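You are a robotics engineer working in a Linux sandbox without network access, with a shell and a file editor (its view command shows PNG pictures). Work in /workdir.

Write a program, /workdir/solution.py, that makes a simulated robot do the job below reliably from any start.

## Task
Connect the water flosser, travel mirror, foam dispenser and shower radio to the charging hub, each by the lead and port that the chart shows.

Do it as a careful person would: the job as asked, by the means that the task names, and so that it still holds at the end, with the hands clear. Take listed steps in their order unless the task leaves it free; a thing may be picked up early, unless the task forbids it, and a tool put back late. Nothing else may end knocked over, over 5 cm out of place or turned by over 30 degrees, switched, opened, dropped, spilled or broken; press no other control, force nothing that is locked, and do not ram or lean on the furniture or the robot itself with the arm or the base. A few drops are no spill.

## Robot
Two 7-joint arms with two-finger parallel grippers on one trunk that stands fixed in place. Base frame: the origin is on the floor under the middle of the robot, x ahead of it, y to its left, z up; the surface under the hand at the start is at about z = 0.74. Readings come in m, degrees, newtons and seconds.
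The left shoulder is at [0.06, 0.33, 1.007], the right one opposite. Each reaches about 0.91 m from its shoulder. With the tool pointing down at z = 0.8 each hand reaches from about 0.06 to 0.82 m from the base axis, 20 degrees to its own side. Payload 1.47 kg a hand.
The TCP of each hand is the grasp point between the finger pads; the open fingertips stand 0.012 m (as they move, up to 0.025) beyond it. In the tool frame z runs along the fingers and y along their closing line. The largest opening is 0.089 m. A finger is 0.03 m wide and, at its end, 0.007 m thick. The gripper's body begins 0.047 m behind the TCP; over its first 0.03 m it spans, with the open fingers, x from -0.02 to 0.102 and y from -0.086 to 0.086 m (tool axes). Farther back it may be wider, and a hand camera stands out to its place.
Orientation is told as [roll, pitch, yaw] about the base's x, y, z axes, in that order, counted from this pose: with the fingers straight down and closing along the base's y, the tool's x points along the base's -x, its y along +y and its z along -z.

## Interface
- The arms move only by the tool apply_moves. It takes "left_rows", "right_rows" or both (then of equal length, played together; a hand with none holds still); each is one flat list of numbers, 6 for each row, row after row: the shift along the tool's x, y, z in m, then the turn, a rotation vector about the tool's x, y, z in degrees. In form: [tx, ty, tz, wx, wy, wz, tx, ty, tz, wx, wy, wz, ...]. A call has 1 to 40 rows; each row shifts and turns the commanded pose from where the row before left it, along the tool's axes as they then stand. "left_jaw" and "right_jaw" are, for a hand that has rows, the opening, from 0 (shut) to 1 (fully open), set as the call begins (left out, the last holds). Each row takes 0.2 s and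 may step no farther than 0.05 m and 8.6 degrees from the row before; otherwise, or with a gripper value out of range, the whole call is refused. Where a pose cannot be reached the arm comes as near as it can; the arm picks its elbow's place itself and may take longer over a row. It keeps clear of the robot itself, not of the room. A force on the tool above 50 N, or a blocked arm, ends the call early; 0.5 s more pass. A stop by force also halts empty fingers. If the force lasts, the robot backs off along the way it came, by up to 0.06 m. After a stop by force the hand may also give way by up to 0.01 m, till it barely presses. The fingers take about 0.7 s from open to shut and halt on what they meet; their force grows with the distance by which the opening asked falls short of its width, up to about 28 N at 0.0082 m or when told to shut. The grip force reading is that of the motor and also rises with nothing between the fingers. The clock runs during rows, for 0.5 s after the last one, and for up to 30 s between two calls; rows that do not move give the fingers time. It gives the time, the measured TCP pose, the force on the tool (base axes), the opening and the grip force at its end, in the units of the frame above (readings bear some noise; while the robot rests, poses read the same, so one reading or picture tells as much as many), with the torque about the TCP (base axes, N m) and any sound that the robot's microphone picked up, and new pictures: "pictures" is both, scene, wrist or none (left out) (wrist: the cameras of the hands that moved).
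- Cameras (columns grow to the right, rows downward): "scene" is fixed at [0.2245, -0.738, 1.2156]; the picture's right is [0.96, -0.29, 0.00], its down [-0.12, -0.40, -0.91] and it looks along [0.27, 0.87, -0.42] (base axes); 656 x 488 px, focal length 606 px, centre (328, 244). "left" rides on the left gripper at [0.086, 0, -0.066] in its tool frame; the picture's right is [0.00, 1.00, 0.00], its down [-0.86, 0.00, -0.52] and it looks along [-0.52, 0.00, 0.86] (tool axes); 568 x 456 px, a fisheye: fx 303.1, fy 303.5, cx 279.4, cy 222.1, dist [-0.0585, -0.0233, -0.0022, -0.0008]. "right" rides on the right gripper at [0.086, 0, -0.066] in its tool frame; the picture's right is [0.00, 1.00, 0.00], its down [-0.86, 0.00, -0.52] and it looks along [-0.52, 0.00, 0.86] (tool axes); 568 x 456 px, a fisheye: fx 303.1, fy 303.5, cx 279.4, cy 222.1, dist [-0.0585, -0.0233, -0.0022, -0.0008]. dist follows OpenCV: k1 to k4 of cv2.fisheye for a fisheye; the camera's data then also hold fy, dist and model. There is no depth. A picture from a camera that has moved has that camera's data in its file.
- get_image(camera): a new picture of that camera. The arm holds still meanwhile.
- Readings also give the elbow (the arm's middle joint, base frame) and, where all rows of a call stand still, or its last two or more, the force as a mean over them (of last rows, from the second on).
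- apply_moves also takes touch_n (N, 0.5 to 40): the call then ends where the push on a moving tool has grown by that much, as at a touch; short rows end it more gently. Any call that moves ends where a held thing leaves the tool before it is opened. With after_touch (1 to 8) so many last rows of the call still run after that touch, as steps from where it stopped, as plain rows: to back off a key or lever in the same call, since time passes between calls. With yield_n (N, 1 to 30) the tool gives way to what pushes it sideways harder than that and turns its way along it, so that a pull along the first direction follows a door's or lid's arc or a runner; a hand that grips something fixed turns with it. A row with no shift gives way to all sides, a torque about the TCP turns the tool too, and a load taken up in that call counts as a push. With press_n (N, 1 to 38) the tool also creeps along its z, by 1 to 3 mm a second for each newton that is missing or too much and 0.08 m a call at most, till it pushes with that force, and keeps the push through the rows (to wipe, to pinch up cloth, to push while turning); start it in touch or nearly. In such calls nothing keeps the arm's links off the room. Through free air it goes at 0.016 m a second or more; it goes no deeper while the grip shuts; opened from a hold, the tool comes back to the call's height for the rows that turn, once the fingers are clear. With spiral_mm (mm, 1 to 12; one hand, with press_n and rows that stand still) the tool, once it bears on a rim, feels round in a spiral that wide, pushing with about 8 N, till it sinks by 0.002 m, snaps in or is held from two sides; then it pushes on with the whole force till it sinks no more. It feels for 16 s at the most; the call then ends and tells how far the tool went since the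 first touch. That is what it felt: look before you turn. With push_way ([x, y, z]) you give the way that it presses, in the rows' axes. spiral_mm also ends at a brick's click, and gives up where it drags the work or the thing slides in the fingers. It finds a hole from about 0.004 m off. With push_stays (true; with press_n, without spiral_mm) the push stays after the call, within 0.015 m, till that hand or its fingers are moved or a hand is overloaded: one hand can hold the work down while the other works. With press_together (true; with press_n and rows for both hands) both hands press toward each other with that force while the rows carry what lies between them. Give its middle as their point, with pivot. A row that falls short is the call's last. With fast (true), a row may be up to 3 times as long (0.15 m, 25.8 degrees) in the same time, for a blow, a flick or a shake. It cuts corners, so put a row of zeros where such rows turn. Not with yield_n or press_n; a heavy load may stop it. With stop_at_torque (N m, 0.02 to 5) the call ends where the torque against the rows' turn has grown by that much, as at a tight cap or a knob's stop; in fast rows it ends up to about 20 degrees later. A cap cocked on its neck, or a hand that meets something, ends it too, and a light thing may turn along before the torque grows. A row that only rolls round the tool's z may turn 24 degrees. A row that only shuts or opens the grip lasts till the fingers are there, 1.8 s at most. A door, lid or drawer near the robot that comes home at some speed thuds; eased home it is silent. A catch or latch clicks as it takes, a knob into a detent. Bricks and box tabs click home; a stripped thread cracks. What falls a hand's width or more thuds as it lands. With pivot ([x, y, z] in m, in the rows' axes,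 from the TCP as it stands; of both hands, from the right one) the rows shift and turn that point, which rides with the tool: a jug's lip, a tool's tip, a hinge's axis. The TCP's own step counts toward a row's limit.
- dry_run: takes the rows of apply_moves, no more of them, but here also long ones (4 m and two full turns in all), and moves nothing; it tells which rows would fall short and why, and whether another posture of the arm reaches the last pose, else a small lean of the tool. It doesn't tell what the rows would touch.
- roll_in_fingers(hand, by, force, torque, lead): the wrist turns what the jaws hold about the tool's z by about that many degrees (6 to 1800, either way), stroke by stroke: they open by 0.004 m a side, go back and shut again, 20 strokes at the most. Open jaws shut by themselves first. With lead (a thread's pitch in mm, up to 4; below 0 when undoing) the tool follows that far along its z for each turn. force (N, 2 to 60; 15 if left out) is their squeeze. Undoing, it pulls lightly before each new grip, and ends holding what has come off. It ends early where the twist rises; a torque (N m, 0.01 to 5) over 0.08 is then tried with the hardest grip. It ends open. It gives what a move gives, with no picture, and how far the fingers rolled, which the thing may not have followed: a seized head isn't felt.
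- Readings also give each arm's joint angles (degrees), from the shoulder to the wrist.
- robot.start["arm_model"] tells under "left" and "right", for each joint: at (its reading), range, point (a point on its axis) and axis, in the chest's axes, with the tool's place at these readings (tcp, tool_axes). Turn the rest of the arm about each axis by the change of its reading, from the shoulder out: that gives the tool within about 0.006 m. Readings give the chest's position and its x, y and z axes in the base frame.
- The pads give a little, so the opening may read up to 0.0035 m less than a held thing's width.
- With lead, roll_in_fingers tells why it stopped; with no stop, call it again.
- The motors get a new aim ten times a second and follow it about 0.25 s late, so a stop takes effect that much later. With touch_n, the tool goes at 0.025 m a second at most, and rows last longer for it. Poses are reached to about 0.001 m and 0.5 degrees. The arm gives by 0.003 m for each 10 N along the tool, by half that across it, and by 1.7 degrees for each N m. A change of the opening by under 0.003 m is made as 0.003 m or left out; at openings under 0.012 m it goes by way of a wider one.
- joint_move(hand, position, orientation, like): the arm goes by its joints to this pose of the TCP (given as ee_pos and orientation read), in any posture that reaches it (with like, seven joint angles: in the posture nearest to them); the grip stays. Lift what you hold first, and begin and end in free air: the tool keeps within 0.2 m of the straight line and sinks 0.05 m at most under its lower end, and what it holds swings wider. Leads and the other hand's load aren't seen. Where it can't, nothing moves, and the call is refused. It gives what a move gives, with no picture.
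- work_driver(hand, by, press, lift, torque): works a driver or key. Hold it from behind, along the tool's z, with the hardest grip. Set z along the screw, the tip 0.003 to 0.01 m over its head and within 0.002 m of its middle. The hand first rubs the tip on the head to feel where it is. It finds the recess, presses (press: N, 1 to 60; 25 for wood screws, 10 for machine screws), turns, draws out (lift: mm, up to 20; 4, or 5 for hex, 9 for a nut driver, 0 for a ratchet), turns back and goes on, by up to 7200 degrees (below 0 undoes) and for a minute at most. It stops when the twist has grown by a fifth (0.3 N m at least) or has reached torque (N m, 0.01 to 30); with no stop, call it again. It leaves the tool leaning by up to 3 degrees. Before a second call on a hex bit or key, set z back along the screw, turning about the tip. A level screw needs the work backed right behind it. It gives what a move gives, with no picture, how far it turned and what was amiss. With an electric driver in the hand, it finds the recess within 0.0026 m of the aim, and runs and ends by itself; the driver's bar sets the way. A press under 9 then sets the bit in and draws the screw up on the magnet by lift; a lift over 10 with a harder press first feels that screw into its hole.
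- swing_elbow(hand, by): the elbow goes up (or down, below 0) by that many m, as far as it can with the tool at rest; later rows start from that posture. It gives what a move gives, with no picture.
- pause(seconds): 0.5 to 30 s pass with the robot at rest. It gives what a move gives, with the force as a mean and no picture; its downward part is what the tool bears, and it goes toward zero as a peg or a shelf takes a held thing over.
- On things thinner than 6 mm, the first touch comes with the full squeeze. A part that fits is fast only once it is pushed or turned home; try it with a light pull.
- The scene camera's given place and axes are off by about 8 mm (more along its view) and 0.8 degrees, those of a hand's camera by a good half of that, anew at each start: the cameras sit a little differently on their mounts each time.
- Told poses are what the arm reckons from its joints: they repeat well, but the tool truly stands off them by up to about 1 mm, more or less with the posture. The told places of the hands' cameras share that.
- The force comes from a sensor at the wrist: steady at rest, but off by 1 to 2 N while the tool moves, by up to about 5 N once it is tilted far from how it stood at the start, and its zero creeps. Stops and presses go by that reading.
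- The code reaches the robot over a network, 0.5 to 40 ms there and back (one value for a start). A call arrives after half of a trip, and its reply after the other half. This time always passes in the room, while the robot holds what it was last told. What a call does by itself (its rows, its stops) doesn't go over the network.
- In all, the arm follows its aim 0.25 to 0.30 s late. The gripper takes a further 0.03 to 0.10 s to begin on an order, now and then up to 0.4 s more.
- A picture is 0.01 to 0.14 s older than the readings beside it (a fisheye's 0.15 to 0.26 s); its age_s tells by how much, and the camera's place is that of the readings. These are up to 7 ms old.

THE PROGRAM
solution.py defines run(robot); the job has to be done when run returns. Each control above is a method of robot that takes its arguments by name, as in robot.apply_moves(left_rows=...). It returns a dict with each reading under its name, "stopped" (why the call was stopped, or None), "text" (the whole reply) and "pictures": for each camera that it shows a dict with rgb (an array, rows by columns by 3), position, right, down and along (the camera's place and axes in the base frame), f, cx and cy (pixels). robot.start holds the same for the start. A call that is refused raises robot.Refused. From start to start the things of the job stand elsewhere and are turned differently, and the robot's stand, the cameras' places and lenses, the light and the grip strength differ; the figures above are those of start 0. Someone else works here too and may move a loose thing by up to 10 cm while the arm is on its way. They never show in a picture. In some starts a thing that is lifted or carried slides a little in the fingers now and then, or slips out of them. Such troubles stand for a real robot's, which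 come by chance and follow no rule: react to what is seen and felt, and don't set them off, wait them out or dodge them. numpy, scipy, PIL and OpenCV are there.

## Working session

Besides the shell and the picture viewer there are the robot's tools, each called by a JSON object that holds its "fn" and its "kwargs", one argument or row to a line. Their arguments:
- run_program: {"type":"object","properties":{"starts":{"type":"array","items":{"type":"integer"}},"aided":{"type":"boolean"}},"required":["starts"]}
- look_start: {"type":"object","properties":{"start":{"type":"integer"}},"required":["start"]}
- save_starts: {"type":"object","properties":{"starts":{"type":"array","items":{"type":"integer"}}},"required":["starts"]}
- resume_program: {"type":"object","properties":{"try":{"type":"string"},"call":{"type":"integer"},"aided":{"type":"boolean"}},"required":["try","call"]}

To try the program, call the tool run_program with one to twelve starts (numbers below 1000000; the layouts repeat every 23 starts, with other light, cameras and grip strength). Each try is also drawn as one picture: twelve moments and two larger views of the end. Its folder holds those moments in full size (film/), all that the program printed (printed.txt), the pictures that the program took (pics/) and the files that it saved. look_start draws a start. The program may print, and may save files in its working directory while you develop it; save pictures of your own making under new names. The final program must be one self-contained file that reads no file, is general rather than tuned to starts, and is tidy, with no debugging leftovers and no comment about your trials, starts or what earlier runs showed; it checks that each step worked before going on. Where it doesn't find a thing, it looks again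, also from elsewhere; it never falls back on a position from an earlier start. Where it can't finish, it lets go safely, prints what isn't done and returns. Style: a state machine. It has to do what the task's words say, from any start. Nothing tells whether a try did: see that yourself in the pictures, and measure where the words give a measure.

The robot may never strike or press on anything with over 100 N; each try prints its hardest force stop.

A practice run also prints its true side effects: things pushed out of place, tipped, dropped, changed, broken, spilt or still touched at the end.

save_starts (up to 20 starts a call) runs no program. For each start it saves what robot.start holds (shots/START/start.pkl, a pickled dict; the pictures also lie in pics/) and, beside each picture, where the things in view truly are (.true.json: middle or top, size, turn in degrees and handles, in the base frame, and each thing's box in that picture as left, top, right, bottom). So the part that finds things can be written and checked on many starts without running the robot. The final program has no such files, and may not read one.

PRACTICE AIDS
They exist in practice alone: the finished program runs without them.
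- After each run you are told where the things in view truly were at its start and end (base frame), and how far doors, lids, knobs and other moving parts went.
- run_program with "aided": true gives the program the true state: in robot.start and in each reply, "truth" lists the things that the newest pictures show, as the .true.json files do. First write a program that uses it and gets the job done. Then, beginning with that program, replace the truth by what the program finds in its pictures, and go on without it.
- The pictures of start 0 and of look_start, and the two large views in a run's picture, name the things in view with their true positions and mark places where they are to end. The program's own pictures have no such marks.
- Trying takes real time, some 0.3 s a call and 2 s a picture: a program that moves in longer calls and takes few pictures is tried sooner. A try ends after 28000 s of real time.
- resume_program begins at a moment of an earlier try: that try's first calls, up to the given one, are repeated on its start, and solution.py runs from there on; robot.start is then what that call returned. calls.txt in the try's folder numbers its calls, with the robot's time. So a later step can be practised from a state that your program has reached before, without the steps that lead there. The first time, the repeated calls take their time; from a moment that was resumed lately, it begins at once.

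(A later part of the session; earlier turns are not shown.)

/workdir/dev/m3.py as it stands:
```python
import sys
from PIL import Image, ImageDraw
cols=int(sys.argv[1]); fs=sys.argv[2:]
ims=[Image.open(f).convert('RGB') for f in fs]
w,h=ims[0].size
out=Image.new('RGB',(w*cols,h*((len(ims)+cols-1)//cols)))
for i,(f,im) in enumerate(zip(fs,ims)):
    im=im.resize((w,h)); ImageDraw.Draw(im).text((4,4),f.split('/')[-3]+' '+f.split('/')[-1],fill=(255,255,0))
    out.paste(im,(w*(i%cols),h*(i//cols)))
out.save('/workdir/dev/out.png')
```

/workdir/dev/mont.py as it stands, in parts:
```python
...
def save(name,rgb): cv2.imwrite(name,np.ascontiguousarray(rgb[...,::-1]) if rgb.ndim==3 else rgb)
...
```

{"fn": "run_program", "kwargs": {
  "starts": [219,220,221,222,223,224,225,226,227,228,229]
}}

```text
start 219: the program ran to its end; ended at 680 s after 481 calls; force stops 0; side effects: none; picture: runs/030_start219/film.png
truly, at the start (base frame, m): blue lead middle [0.502, -0.038, 0.743]; blue flat plug middle [0.626, -0.044, 0.745], turned -68.0 degrees; blue round plug middle [0.587, 0.053, 0.746], turned -68.0 degrees; red lead middle [0.5, 0.218, 0.743]; red flat plug middle [0.624, 0.205, 0.745], turned -72.0 degrees; red round plug middle [0.591, 0.303, 0.746], turned -72.0 degrees; green lead middle [0.538, -0.225, 0.743]; green flat plug middle [0.616, -0.129, 0.745], turned -64.0 degrees; green round plug middle [0.663, -0.222, 0.746], turned -64.0 degrees; orange lead middle [0.535, -0.381, 0.743]; orange flat plug middle [0.613, -0.284, 0.745], turned -63.0 degrees; orange round plug middle [0.66, -0.377, 0.746], turned -63.0 degrees; travel mirror middle [0.749, 0.124, 0.835], turned -96.0 degrees; water flosser middle [0.762, 0.249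, 0.835], turned -88.0 degrees; foam dispenser middle [0.763, -0.196, 0.815], turned -94.0 degrees
truly, at the end (base frame, m): blue lead middle [0.615, 0.109, 0.756]; blue flat plug middle [0.705, -0.029, 0.768], turned -92.0 degrees; blue round plug middle [0.706, 0.248, 0.768], turned -89.0 degrees; red lead middle [0.594, 0.068, 0.753]; red flat plug middle [0.705, 0.007, 0.768], turned -91.0 degrees; red round plug middle [0.706, 0.124, 0.768], turned -89.0 degrees; green lead middle [0.593, -0.146, 0.752]; green flat plug middle [0.705, -0.101, 0.768], turned -90.0 degrees; green round plug middle [0.706, -0.194, 0.768], turned -90.0 degrees; orange lead middle [0.616, -0.208, 0.758]; orange flat plug middle [0.704, -0.066, 0.768], turned -88.0 degrees; orange round plug middle [0.706, -0.35, 0.768], turned -90.0 degrees; shower radio middle [0.77, -0.35, 0.798], turned -90.0 degrees; water flosser middle [0.77, 0.248, 0.835], turned -90.0 degrees; foam dispenser middle [0.77, -0.194, 0.815], turned -90.0 degrees
Chart: port 1, red lead, travel mirror
Chart: port 2, blue lead, water flosser
Chart: port 3, orange lead, shower radio
Chart: port 4, green lead, foam dispenser
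Done: all four leads are plugged in at both ends.

start 220: the program ran to its end; ended at 797 s after 557 calls; force stops 0; side effects: none; picture: runs/030_start220/film.png
truly, at the start (base frame, m): blue lead middle [0.505, 0.017, 0.744]; blue flat plug middle [0.623, -0.024, 0.745], turned -85.0 degrees; blue round plug middle [0.612, 0.079, 0.746], turned -84.0 degrees; red lead middle [0.488, 0.16, 0.743]; red flat plug middle [0.613, 0.157, 0.745], turned -67.0 degrees; red round plug middle [0.572, 0.253, 0.746], turned -67.0 degrees; green lead middle [0.527, -0.018, 0.743]; green flat plug middle [0.646, 0.02, 0.745], turned -97.0 degrees; green round plug middle [0.632, -0.084, 0.746], turned -97.0 degrees; orange lead middle [0.551, -0.396, 0.743]; orange flat plug middle [0.652, -0.323, 0.745], turned -79.0 degrees; orange round plug middle [0.673, -0.425, 0.746], turned -79.0 degrees; travel mirror middle [0.757, 0.113, 0.835], turned -85.0 degrees; water flosser middle [0.759, 0.278, 0.835], turned -77.0 degrees; charging hub middle [0.753, -0.053, 0.763], turned -92.0 degrees; foam dispenser middle [0.757, -0.196, 0.815], turned -91.0 degrees
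truly, at the end (base frame, m): blue lead middle [0.636, 0.109, 0.761]; blue flat plug middle [0.705, -0.034, 0.768], turned -90.0 degrees; blue round plug middle [0.706, 0.276, 0.768], turned -90.0 degrees; red lead middle [0.593, 0.06, 0.754]; red flat plug middle [0.705, 0.002, 0.768], turned -90.0 degrees; red round plug middle [0.704, 0.112, 0.768], turned -90.0 degrees; green lead middle [0.621, -0.095, 0.755]; green flat plug middle [0.705, -0.105, 0.768], turned -93.0 degrees; green round plug middle [0.705, -0.196, 0.768], turned -91.0 degrees; orange lead middle [0.614, -0.205, 0.754]; orange flat plug middle [0.705, -0.07, 0.768], turned -89.0 degrees; orange round plug middle [0.705, -0.341, 0.768], turned -91.0 degrees; shower radio middle [0.77, -0.342, 0.798], turned -90.0 degrees; water flosser middle [0.77, 0.276, 0.835], turned -90.0 degrees; foam dispenser middle [0.77, -0.196, 0.815], turned -90.0 degrees
Chart: port 1, red lead, travel mirror
Chart: port 2, blue lead, water flosser
Chart: port 3, orange lead, shower radio
Chart: port 4, green lead, foam dispenser
Done: all four leads are plugged in at both ends.

start 221: the program ran to its end; ended at 684 s after 468 calls; force stops 0; side effects: none; picture: runs/030_start221/film.png
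truly, at the start (base frame, m): blue lead middle [0.379, 0.201, 0.743]; blue flat plug middle [0.478, 0.126, 0.745], turned -102.0 degrees; blue round plug middle [0.5, 0.227, 0.746], turned -102.0 degrees; red lead middle [0.375, 0.395, 0.743]; red flat plug middle [0.455, 0.299, 0.745], turned -115.0 degrees; red round plug middle [0.5, 0.393, 0.746], turned -115.0 degrees; green lead middle [0.404, -0.035, 0.743]; green flat plug middle [0.511, 0.028, 0.745], turned -84.0 degrees; green round plug middle [0.522, -0.075, 0.746], turned -84.0 degrees; orange lead middle [0.448, -0.188, 0.743]; orange flat plug middle [0.566, -0.148, 0.745], turned -96.0 degrees; orange round plug middle [0.555, -0.252, 0.746], turned -96.0 degrees; foam dispenser middle [0.648, -0.062, 0.815], turned -84.0 degrees; shower radio middle [0.669, -0.21, 0.798], turned -90.0 degrees; charging hub middle [0.657, 0.103, 0.763], turned -96.0 degrees; travel mirror middle [0.663, 0.277, 0.835], turned -88.0 degrees
truly, at the end (base frame, m): blue lead middle [0.519, 0.264, 0.757]; blue flat plug middle [0.605, 0.12, 0.768], turned -91.0 degrees; blue round plug middle [0.605, 0.409, 0.768], turned -90.0 degrees; red lead middle [0.493, 0.219, 0.753]; red flat plug middle [0.605, 0.156, 0.768], turned -91.0 degrees; red round plug middle [0.605, 0.276, 0.768], turned -90.0 degrees; green lead middle [0.494, -0.006, 0.752]; green flat plug middle [0.605, 0.048, 0.768], turned -90.0 degrees; green round plug middle [0.606, -0.062, 0.768], turned -90.0 degrees; orange lead middle [0.521, -0.062, 0.758]; orange flat plug middle [0.605, 0.084, 0.767], turned -90.0 degrees; orange round plug middle [0.606, -0.21, 0.768], turned -90.0 degrees; water flosser middle [0.67, 0.409, 0.835], turned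 -90.0 degrees; travel mirror middle [0.67, 0.276, 0.835], turned -90.0 degrees; shower radio middle [0.67, -0.21, 0.798], turned -90.0 degrees; charging hub middle [0.67, 0.102, 0.763], turned -90.0 degrees
Chart: port 1, red lead, travel mirror
Chart: port 2, blue lead, water flosser
Chart: port 3, orange lead, shower radio
Chart: port 4, green lead, foam dispenser
Done: all four leads are plugged in at both ends.

start 222: the program ran to its end; ended at 692 s after 506 calls; force stops 0; side effects: none; picture: runs/030_start222/film.png
truly, at the start (base frame, m): blue lead middle [0.411, 0.01, 0.743]; blue flat plug middle [0.534, -0.007, 0.745], turned -73.0 degrees; blue round plug middle [0.504, 0.093, 0.746], turned -73.0 degrees; red lead middle [0.42, 0.154, 0.743]; red flat plug middle [0.544, 0.136, 0.745], turned -74.0 degrees; red round plug middle [0.514, 0.236, 0.746], turned -74.0 degrees; green lead middle [0.419, -0.147, 0.743]; green flat plug middle [0.539, -0.115, 0.745], turned -100.0 degrees; green round plug middle [0.522, -0.218, 0.746], turned -100.0 degrees; orange lead middle [0.334, -0.341, 0.741]; orange flat plug middle [0.412, -0.244, 0.745], turned -64.0 degrees; orange round plug middle [0.459, -0.337, 0.746], turned -64.0 degrees; shower radio middle [0.659, -0.332, 0.798], turned -85.0 degrees; foam dispenser middle [0.655, -0.204, 0.815], turned -84.0 degrees; travel mirror middle [0.66, 0.13, 0.835], turned -80.0 degrees; water flosser middle [0.645, 0.262, 0.835], turned -91.0 degrees
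truly, at the end (base frame, m): blue lead middle [0.52, 0.115, 0.756]; blue flat plug middle [0.605, -0.031, 0.768], turned -90.0 degrees; blue round plug middle [0.606, 0.262, 0.767], turned -90.0 degrees; red lead middle [0.494, 0.069, 0.753]; red flat plug middle [0.605, 0.004, 0.768], turned -90.0 degrees; red round plug middle [0.605, 0.129, 0.768], turned -90.0 degrees; green lead middle [0.493, -0.155, 0.752]; green flat plug middle [0.605, -0.103, 0.767], turned -90.0 degrees; green round plug middle [0.605, -0.204, 0.768], turned -90.0 degrees; orange lead middle [0.511, -0.199, 0.758]; orange flat plug middle [0.605, -0.068, 0.768], turned -89.0 degrees; orange round plug middle [0.604, -0.331, 0.768], turned -90.0 degrees; shower radio middle [0.67, -0.331, 0.798], turned -90.0 degrees; water flosser middle [0.67, 0.262, 0.835], turned -90.0 degrees; foam dispenser middle [0.67, -0.204, 0.815], turned -90.0 degrees; travel mirror middle [0.67, 0.129, 0.835], turned -90.0 degrees
Chart: port 1, red lead, travel mirror
Chart: port 2, blue lead, water flosser
Chart: port 3, orange lead, shower radio
Chart: port 4, green lead, foam dispenser
Done: all four leads are plugged in at both ends.

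start 223: the program ran to its end; ended at 953 s after 703 calls; force stops 0; side effects: none; picture: runs/030_start223/film.png
truly, at the start (base frame, m): blue lead middle [0.483, 0.108, 0.743]; blue flat plug middle [0.597, 0.057, 0.745], turned -90.0 degrees; blue round plug middle [0.596, 0.161, 0.746], turned -90.0 degrees; red lead middle [0.437, 0.186, 0.744]; red flat plug middle [0.535, 0.11, 0.745], turned -103.0 degrees; red round plug middle [0.559, 0.211, 0.746], turned -103.0 degrees; green lead middle [0.461, -0.115, 0.744]; green flat plug middle [0.563, -0.069, 0.745], turned -80.0 degrees; green round plug middle [0.581, -0.171, 0.746], turned -80.0 degrees; orange lead middle [0.451, -0.288, 0.743]; orange flat plug middle [0.509, -0.178, 0.745], turned -53.0 degrees; orange round plug middle [0.572, -0.26, 0.746], turned -53.0 degrees; foam dispenser middle [0.708, -0.156, 0.815], turned -84.0 degrees; shower radio middle [0.69, -0.318, 0.798], turned -90.0 degrees; travel mirror middle [0.708, 0.154, 0.835], turned -95.0 degrees; water flosser middle [0.708, 0.297, 0.835], turned -89.0 degrees
truly, at the end (base frame, m): blue lead middle [0.567, 0.154, 0.758]; blue flat plug middle [0.655, 0.012, 0.767], turned -90.0 degrees; blue round plug middle [0.656, 0.296, 0.768], turned -90.0 degrees; red lead middle [0.544, 0.103, 0.752]; red flat plug middle [0.655, 0.048, 0.768], turned -90.0 degrees; red round plug middle [0.656, 0.154, 0.768], turned -90.0 degrees; green lead middle [0.548, -0.083, 0.754]; green flat plug middle [0.655, -0.06, 0.768], turned -90.0 degrees; green round plug middle [0.656, -0.155, 0.768], turned -90.0 degrees; orange lead middle [0.569, -0.172, 0.758]; orange flat plug middle [0.655, -0.025, 0.768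], turned -87.0 degrees; orange round plug middle [0.656, -0.318, 0.768], turned -90.0 degrees; shower radio middle [0.72, -0.318, 0.798], turned -90.0 degrees; water flosser middle [0.72, 0.296, 0.835], turned -90.0 degrees; foam dispenser middle [0.72, -0.155, 0.815], turned -90.0 degrees; travel mirror middle [0.72, 0.154, 0.835], turned -90.0 degrees
Chart: port 1, red lead, travel mirror
Chart: port 2, blue lead, water flosser
Chart: port 3, orange lead, shower radio
Chart: port 4, green lead, foam dispenser
Done: all four leads are plugged in at both ends.

start 224: the program ran to its end; ended at 715 s after 506 calls; force stops 0; side effects: none; picture: runs/030_start224/film.png
truly, at the start (base frame, m): blue lead middle [0.425, 0.107, 0.743]; blue flat plug middle [0.508, 0.016, 0.745], turned -113.0 degrees; blue round plug middle [0.55, 0.111, 0.746], turned -111.0 degrees; red lead middle [0.398, 0.228, 0.743]; red flat plug middle [0.519, 0.202, 0.745], turned -78.0 degrees; red round plug middle [0.498, 0.304, 0.746], turned -76.0 degrees; green lead middle [0.437, -0.169, 0.743]; green flat plug middle [0.528, -0.111, 0.745], turned -69.0 degrees; green round plug middle [0.565, -0.208, 0.746], turned -69.0 degrees; orange lead middle [0.346, -0.238, 0.742]; orange flat plug middle [0.47, -0.249, 0.745], turned -120.0 degrees; orange round plug middle [0.418, -0.339, 0.746], turned -120.0 degrees; travel mirror middle [0.664, 0.125, 0.835], turned -92.0 degrees; water flosser middle [0.648, 0.268, 0.835], turned -84.0 degrees; foam dispenser middle [0.664, -0.211, 0.815], turned -91.0 degrees; shower radio middle [0.666, -0.346, 0.798], turned -93.0 degrees
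truly, at the end (base frame, m): blue lead middle [0.519, 0.122, 0.754]; blue flat plug middle [0.605, -0.021, 0.768], turned -91.0 degrees; blue round plug middle [0.606, 0.267, 0.768], turned -88.0 degrees; red lead middle [0.493, 0.067, 0.752]; red flat plug middle [0.605, 0.014, 0.768], turned -90.0 degrees; red round plug middle [0.604, 0.125, 0.768], turned -90.0 degrees; green lead middle [0.501, -0.123, 0.752]; green flat plug middle [0.605, -0.093, 0.768], turned -90.0 degrees; green round plug middle [0.604, -0.211, 0.768], turned -90.0 degrees; orange lead middle [0.518, -0.202, 0.756]; orange flat plug middle [0.605, -0.058, 0.768], turned -88.0 degrees; orange round plug middle [0.605, -0.346, 0.768], turned -90.0 degrees; shower radio middle [0.67, -0.346, 0.798], turned -90.0 degrees; water flosser middle [0.67, 0.268, 0.835], turned -90.0 degrees; foam dispenser middle [0.67, -0.211, 0.815], turned -90.0 degrees; travel mirror middle [0.67, 0.125, 0.835], turned -90.0 degrees
Chart: port 1, red lead, travel mirror
Chart: port 2, blue lead, water flosser
Chart: port 3, orange lead, shower radio
Chart: port 4, green lead, foam dispenser
Done: all four leads are plugged in at both ends.

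start 225: the program ran to its end; ended at 661 s after 465 calls; force stops 0; side effects: none; picture: runs/030_start225/film.png
truly, at the start (base frame, m): blue lead middle [0.481, -0.023, 0.743]; blue flat plug middle [0.603, -0.047, 0.745], turned -77.0 degrees; blue round plug middle [0.579, 0.054, 0.746], turned -77.0 degrees; red lead middle [0.487, 0.175, 0.743]; red flat plug middle [0.602, 0.127, 0.745], turned -88.0 degrees; red round plug middle [0.598, 0.231, 0.746], turned -88.0 degrees; green lead middle [0.452, -0.182, 0.743]; green flat plug middle [0.554, -0.111, 0.745], turned -79.0 degrees; green round plug middle [0.573, -0.213, 0.746], turned -79.0 degrees; orange lead middle [0.468, -0.293, 0.743]; orange flat plug middle [0.589, -0.262, 0.745], turned -100.0 degrees; orange round plug middle [0.571, -0.365, 0.746], turned -100.0 degrees; foam dispenser middle [0.701, -0.222, 0.815], turned -92.0 degrees; shower radio middle [0.704, -0.351, 0.798], turned -101.0 degrees
truly, at the end (base frame, m): blue lead middle [0.571, 0.109, 0.757]; blue flat plug middle [0.655, -0.038, 0.768], turned -91.0 degrees; blue round plug middle [0.654, 0.259, 0.768], turned -90.0 degrees; red lead middle [0.544, 0.05, 0.753]; red flat plug middle [0.655, -0.003, 0.768], turned -90.0 degrees; red round plug middle [0.656, 0.095, 0.768], turned -90.0 degrees; green lead middle [0.544, -0.164, 0.752]; green flat plug middle [0.655, -0.11, 0.767], turned -90.0 degrees; green round plug middle [0.656, -0.222, 0.768], turned -90.0 degrees; orange lead middle [0.564, -0.214, 0.758]; orange flat plug middle [0.655, -0.076, 0.768], turned -87.0 degrees; orange round plug middle [0.656, -0.352, 0.768], turned -90.0 degrees; shower radio middle [0.72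, -0.352, 0.798], turned -90.0 degrees; water flosser middle [0.72, 0.259, 0.835], turned -90.0 degrees; foam dispenser middle [0.72, -0.222, 0.815], turned -90.0 degrees
Chart: port 1, red lead, travel mirror
Chart: port 2, blue lead, water flosser
Chart: port 3, orange lead, shower radio
Chart: port 4, green lead, foam dispenser
Done: all four leads are plugged in at both ends.

start 226: the program ran to its end; ended at 946 s after 672 calls; force stops 0; side effects: none; picture: runs/030_start226/film.png
truly, at the start (base frame, m): blue lead middle [0.454, 0.1, 0.744]; blue flat plug middle [0.537, 0.004, 0.745], turned -113.0 degrees; blue round plug middle [0.58, 0.11, 0.746], turned -112.0 degrees; red lead middle [0.493, 0.44, 0.743]; red flat plug middle [0.593, 0.367, 0.745], turned -101.0 degrees; red round plug middle [0.614, 0.469, 0.746], turned -101.0 degrees; green lead middle [0.449, -0.012, 0.743]; green flat plug middle [0.535, 0.094, 0.745], turned -61.0 degrees; green round plug middle [0.574, -0.042, 0.746], turned -76.0 degrees; orange lead middle [0.45, -0.219, 0.743]; orange flat plug middle [0.555, -0.153, 0.745], turned -83.0 degrees; orange round plug middle [0.569, -0.257, 0.746], turned -83.0 degrees; travel mirror middle [0.719, 0.275, 0.835], turned -90.0 degrees; foam dispenser middle [0.693, -0.053, 0.815], turned -88.0 degrees; water flosser middle [0.699, 0.393, 0.835], turned -87.0 degrees; shower radio middle [0.705, -0.19, 0.798], turned -93.0 degrees
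truly, at the end (base frame, m): blue lead middle [0.579, 0.234, 0.759]; blue flat plug middle [0.655, 0.123, 0.768], turned -90.0 degrees; blue round plug middle [0.655, 0.393, 0.767], turned -89.0 degrees; red lead middle [0.544, 0.217, 0.751]; red flat plug middle [0.655, 0.16, 0.767], turned -90.0 degrees; red round plug middle [0.655, 0.275, 0.768], turned -90.0 degrees; green lead middle [0.543, 0.002, 0.753]; green flat plug middle [0.655, 0.052, 0.768], turned -90.0 degrees; green round plug middle [0.655, -0.053, 0.768], turned -90.0 degrees; orange lead middle [0.58, -0.019, 0.763]; orange flat plug middle [0.655, 0.088, 0.767], turned -90.0 degrees; orange round plug middle [0.653, -0.183, 0.768], turned -96.0 degrees; water flosser middle [0.72, 0.393, 0.835], turned -90.0 degrees; travel mirror middle [0.72, 0.275, 0.835], turned -90.0 degrees; shower radio middle [0.717, -0.187, 0.798], turned -93.0 degrees
Chart: port 1, red lead, travel mirror
Chart: port 2, blue lead, water flosser
Chart: port 3, orange lead, shower radio
Chart: port 4, green lead, foam dispenser
Setback: the left arm was held up on its way
Done: all four leads are plugged in at both ends.

start 227: the program ran to its end; ended at 710 s after 502 calls; force stops 0; side effects: none; picture: runs/030_start227/film.png
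truly, at the start (base frame, m): blue lead middle [0.454, 0.124, 0.743]; blue flat plug middle [0.546, 0.039, 0.745], turned -108.0 degrees; blue round plug middle [0.578, 0.138, 0.746], turned -108.0 degrees; red lead middle [0.475, 0.335, 0.743]; red flat plug middle [0.569, 0.254, 0.745], turned -106.0 degrees; red round plug middle [0.598, 0.354, 0.746], turned -106.0 degrees; green lead middle [0.46, -0.109, 0.743]; green flat plug middle [0.554, -0.028, 0.745], turned -74.0 degrees; green round plug middle [0.584, -0.128, 0.746], turned -74.0 degrees; orange lead middle [0.417, -0.198, 0.744]; orange flat plug middle [0.515, -0.12, 0.745], turned -76.0 degrees; orange round plug middle [0.54, -0.221, 0.746], turned -76.0 degrees; foam dispenser middle [0.704, -0.161, 0.815], turned -86.0 degrees
truly, at the end (base frame, m): blue lead middle [0.567, 0.154, 0.753]; blue flat plug middle [0.654, 0.009, 0.768], turned -95.0 degrees; blue round plug middle [0.655, 0.297, 0.767], turned -89.0 degrees; red lead middle [0.543, 0.103, 0.751]; red flat plug middle [0.655, 0.044, 0.767], turned -90.0 degrees; red round plug middle [0.655, 0.164, 0.767], turned -90.0 degrees; green lead middle [0.543, -0.115, 0.751]; green flat plug middle [0.655, -0.064, 0.768], turned -90.0 degrees; green round plug middle [0.654, -0.16, 0.767], turned -90.0 degrees; orange lead middle [0.568, -0.171, 0.757]; orange flat plug middle [0.655, -0.029, 0.768], turned -88.0 degrees; orange round plug middle [0.655, -0.314, 0.767], turned -90.0 degrees; shower radio middle [0.72, -0.314, 0.798], turned -90.0 degrees; water flosser middle [0.72, 0.297, 0.835], turned -90.0 degrees; travel mirror middle [0.72, 0.164, 0.835], turned -90.0 degrees; foam dispenser middle [0.72, -0.16, 0.815],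 turned -90.0 degrees
Chart: port 1, red lead, travel mirror
Chart: port 2, blue lead, water flosser
Chart: port 3, orange lead, shower radio
Chart: port 4, green lead, foam dispenser
Done: all four leads are plugged in at both ends.

start 228: the program ran to its end; ended at 735 s after 515 calls; force stops 0; side effects: none; picture: runs/030_start228/film.png
truly, at the start (base frame, m): blue lead middle [0.509, 0.018, 0.744]; blue flat plug middle [0.623, -0.027, 0.745], turned -89.0 degrees; blue round plug middle [0.621, 0.076, 0.746], turned -87.0 degrees; red lead middle [0.535, 0.221, 0.743]; red flat plug middle [0.648, 0.17, 0.745], turned -89.0 degrees; red round plug middle [0.648, 0.274, 0.746], turned -89.0 degrees; green lead middle [0.479, -0.023, 0.743]; green flat plug middle [0.594, 0.025, 0.745], turned -91.0 degrees; green round plug middle [0.591, -0.079, 0.746], turned -92.0 degrees; orange lead middle [0.548, -0.14, 0.743]; orange flat plug middle [0.672, -0.131, 0.745], turned -110.0 degrees; orange round plug middle [0.636, -0.228, 0.746], turned -110.0 degrees; foam dispenser middle [0.769, -0.125, 0.815], turned -90.0 degrees; shower radio middle [0.758, -0.258, 0.798], turned -89.0 degrees; charging hub middle [0.751, 0.043, 0.763], turned -97.0 degrees
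truly, at the end (base frame, m): blue lead middle [0.615, 0.203, 0.756]; blue flat plug middle [0.704, 0.061, 0.767], turned -95.0 degrees; blue round plug middle [0.706, 0.342, 0.768], turned -90.0 degrees; red lead middle [0.594, 0.158, 0.753]; red flat plug middle [0.705, 0.096, 0.768], turned -92.0 degrees; red round plug middle [0.706, 0.212, 0.768], turned -90.0 degrees; green lead middle [0.593, -0.069, 0.752]; green flat plug middle [0.705, -0.013, 0.768], turned -90.0 degrees; green round plug middle [0.704, -0.125, 0.768], turned -90.0 degrees; orange lead middle [0.615, -0.117, 0.758]; orange flat plug middle [0.705, 0.023, 0.768], turned -88.0 degrees; orange round plug middle [0.706, -0.257, 0.768], turned -90.0 degrees; water flosser middle [0.77, 0.342, 0.835], turned -90.0 degrees; shower radio middle [0.77, -0.257, 0.798], turned -90.0 degrees; travel mirror middle [0.77, 0.212, 0.835], turned -90.0 degrees
Chart: port 1, red lead, travel mirror
Chart: port 2, blue lead, water flosser
Chart: port 3, orange lead, shower radio
Chart: port 4, green lead, foam dispenser
Done: all four leads are plugged in at both ends.

start 229: the program ran to its end; ended at 751 s after 527 calls; force stops 0; side effects: none; picture: runs/030_start229/film.png
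truly, at the start (base frame, m): blue lead middle [0.525, -0.143, 0.744]; blue flat plug middle [0.641, -0.187, 0.745], turned -87.0 degrees; blue round plug middle [0.634, -0.084, 0.746], turned -86.0 degrees; red lead middle [0.522, 0.133, 0.743]; red flat plug middle [0.645, 0.113, 0.745], turned -75.0 degrees; red round plug middle [0.617, 0.213, 0.746], turned -75.0 degrees; green lead middle [0.494, -0.179, 0.743]; green flat plug middle [0.607, -0.123, 0.745], turned -85.0 degrees; green round plug middle [0.607, -0.227, 0.746], turned -88.0 degrees; orange lead middle [0.497, -0.388, 0.743]; orange flat plug middle [0.588, -0.303, 0.745], turned -72.0 degrees; orange round plug middle [0.621, -0.402, 0.746], turned -72.0 degrees
truly, at the end (base frame, m): blue lead middle [0.622, 0.062, 0.76]; blue flat plug middle [0.705, -0.088, 0.768], turned -91.0 degrees; blue round plug middle [0.705, 0.213, 0.768], turned -90.0 degrees; red lead middle [0.593, 0.01, 0.752]; red flat plug middle [0.705, -0.052, 0.768], turned -90.0 degrees; red round plug middle [0.704, 0.064, 0.768], turned -90.0 degrees; green lead middle [0.594, -0.22, 0.752]; green flat plug middle [0.705, -0.16, 0.768], turned -90.0 degrees; green round plug middle [0.705, -0.28, 0.768], turned -90.0 degrees; orange lead middle [0.619, -0.269, 0.759]; orange flat plug middle [0.705, -0.124, 0.768], turned -89.0 degrees; orange round plug middle [0.704, -0.416, 0.768], turned -91.0 degrees; shower radio middle [0.77, -0.416, 0.798], turned -90.0 degrees; foam dispenser middle [0.77, -0.28, 0.815], turned -90.0 degrees; water flosser middle [0.77, 0.213, 0.835], turned -90.0 degrees
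Chart: port 1, red lead, travel mirror
Chart: port 2, blue lead, water flosser
Chart: port 3, orange lead, shower radio
Chart: port 4, green lead, foam dispenser
Done: all four leads are plugged in at both ends.
```

```bash
cd /workdir && cmp solution.py dev/sol_028_clean.py && echo final-intact && python - <<'EOF'
import glob
from PIL import Image, ImageDraw
runs=sorted(glob.glob('/workdir/runs/029_start*')+glob.glob('/workdir/runs/030_start*'))
W,H=568,190
def sheet(rs,name):
    out=Image.new('RGB',(W*3,H*((len(rs)+2)//3)))
    for i,r in enumerate(rs):
        L=sorted(glob.glob(r+'/pics/*_left.png'))[-1]; R=sorted(glob.glob(r+'/pics/*_right.png'))[-1]
        a=Image.open(R).convert('RGB').crop((148,60,568,341)).resize((284,190),Image.LANCZOS)
        b=Image.open(L).convert('RGB').crop((20,60,480,368)).resize((284,190),Image.LANCZOS)
        out.paste(a,(W*(i%3),H*(i//3))); out.paste(b,(W*(i%3)+284,H*(i//3)))
        ImageDraw.Draw(out).text((W*(i%3)+4,H*(i//3)+4),r.split('_')[-1],fill=(255,255,0))
    out.save(name)
sheet(runs[:12],'/workdir/dev/a.png'); sheet(runs[12:],'/workdir/dev/b.png')
EOF
python dev/m3.py 2 $(ls runs/030_start226/pics/*.png | tail -2); grep -h -c Setback runs/029_start*/printed.txt runs/030_start*/printed.txt | tr '\n' ' '
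```

```text
final-intact
0 0 0 0 0 0 0 0 0 0 0 0 0 0 0 0 0 0 0 1 0 0 0 
```

View /workdir/dev/out.png

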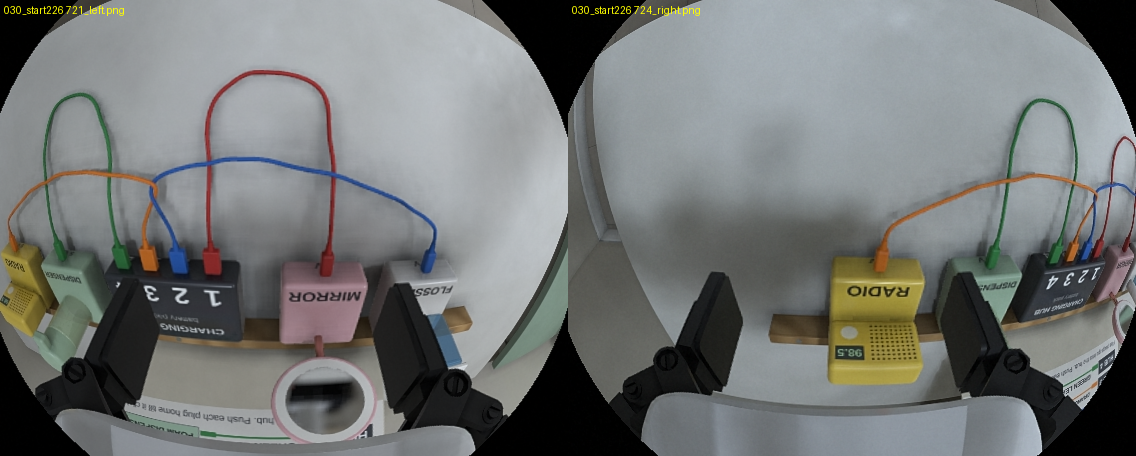

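View /workdir/dev/a.png

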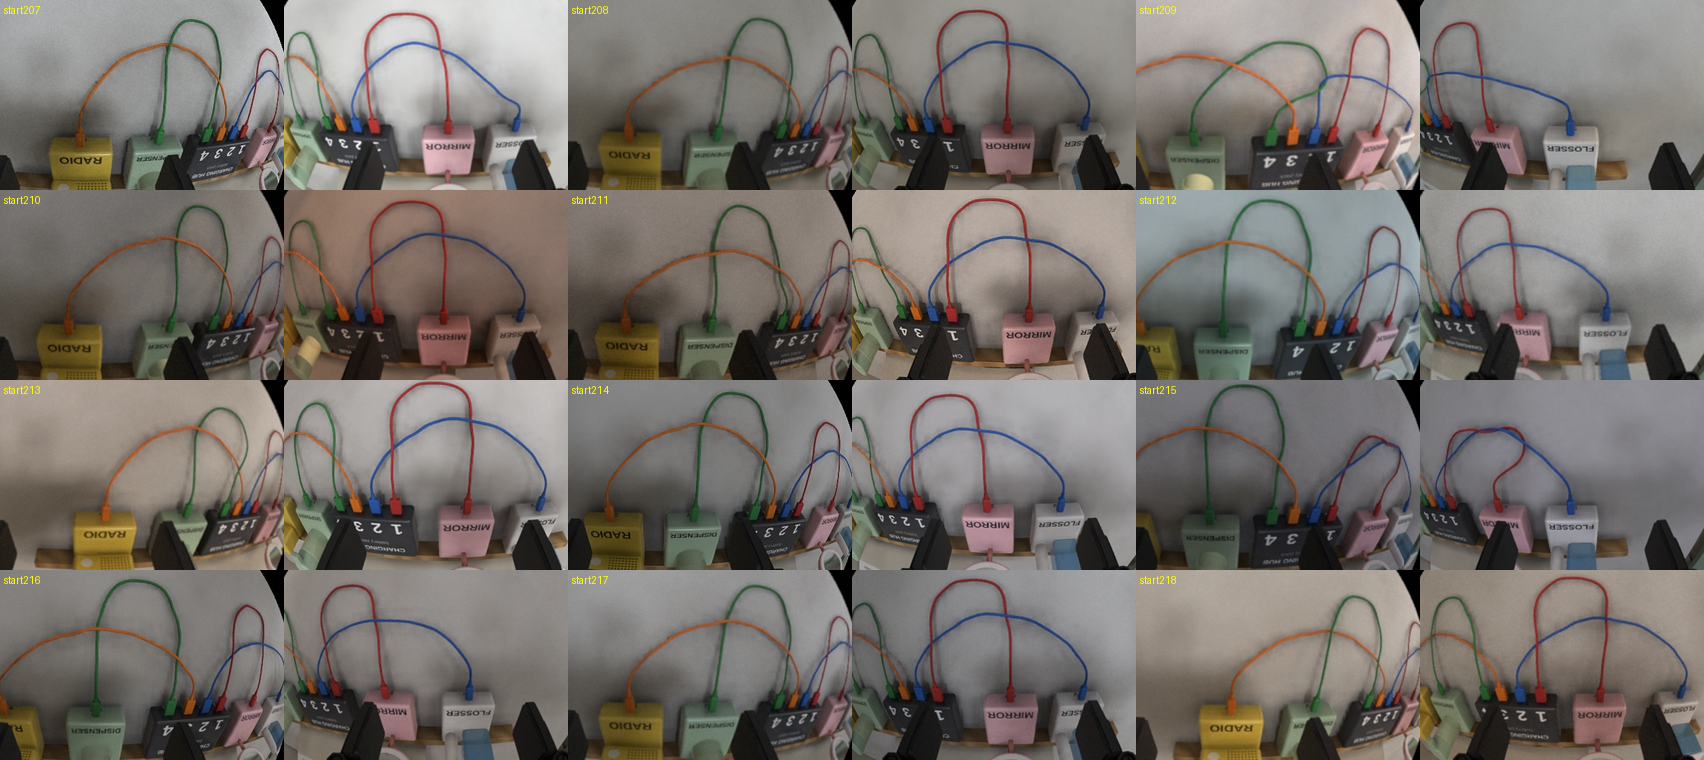

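View /workdir/dev/b.png

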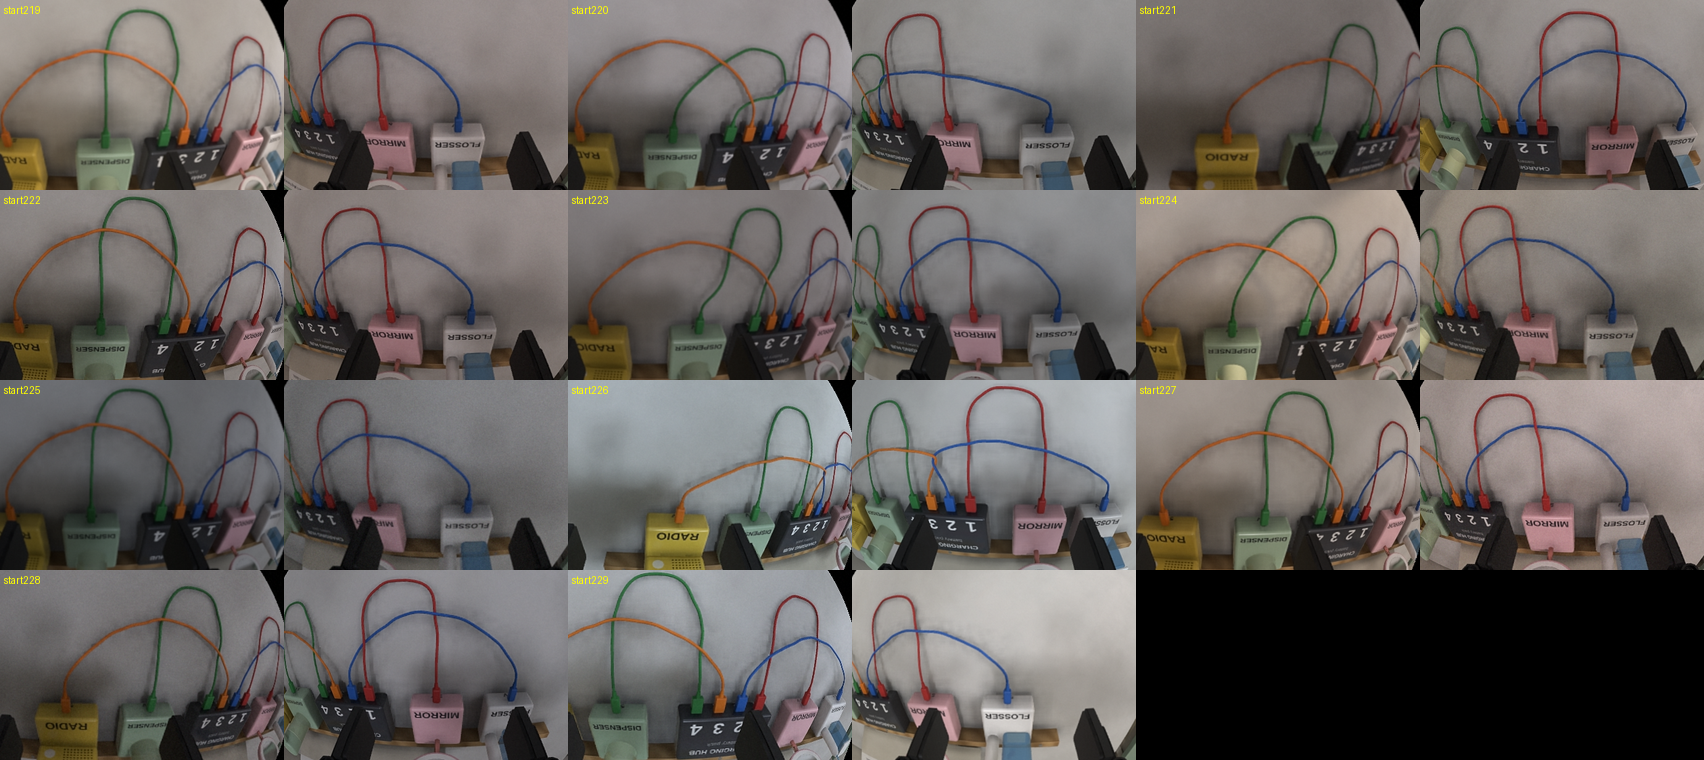

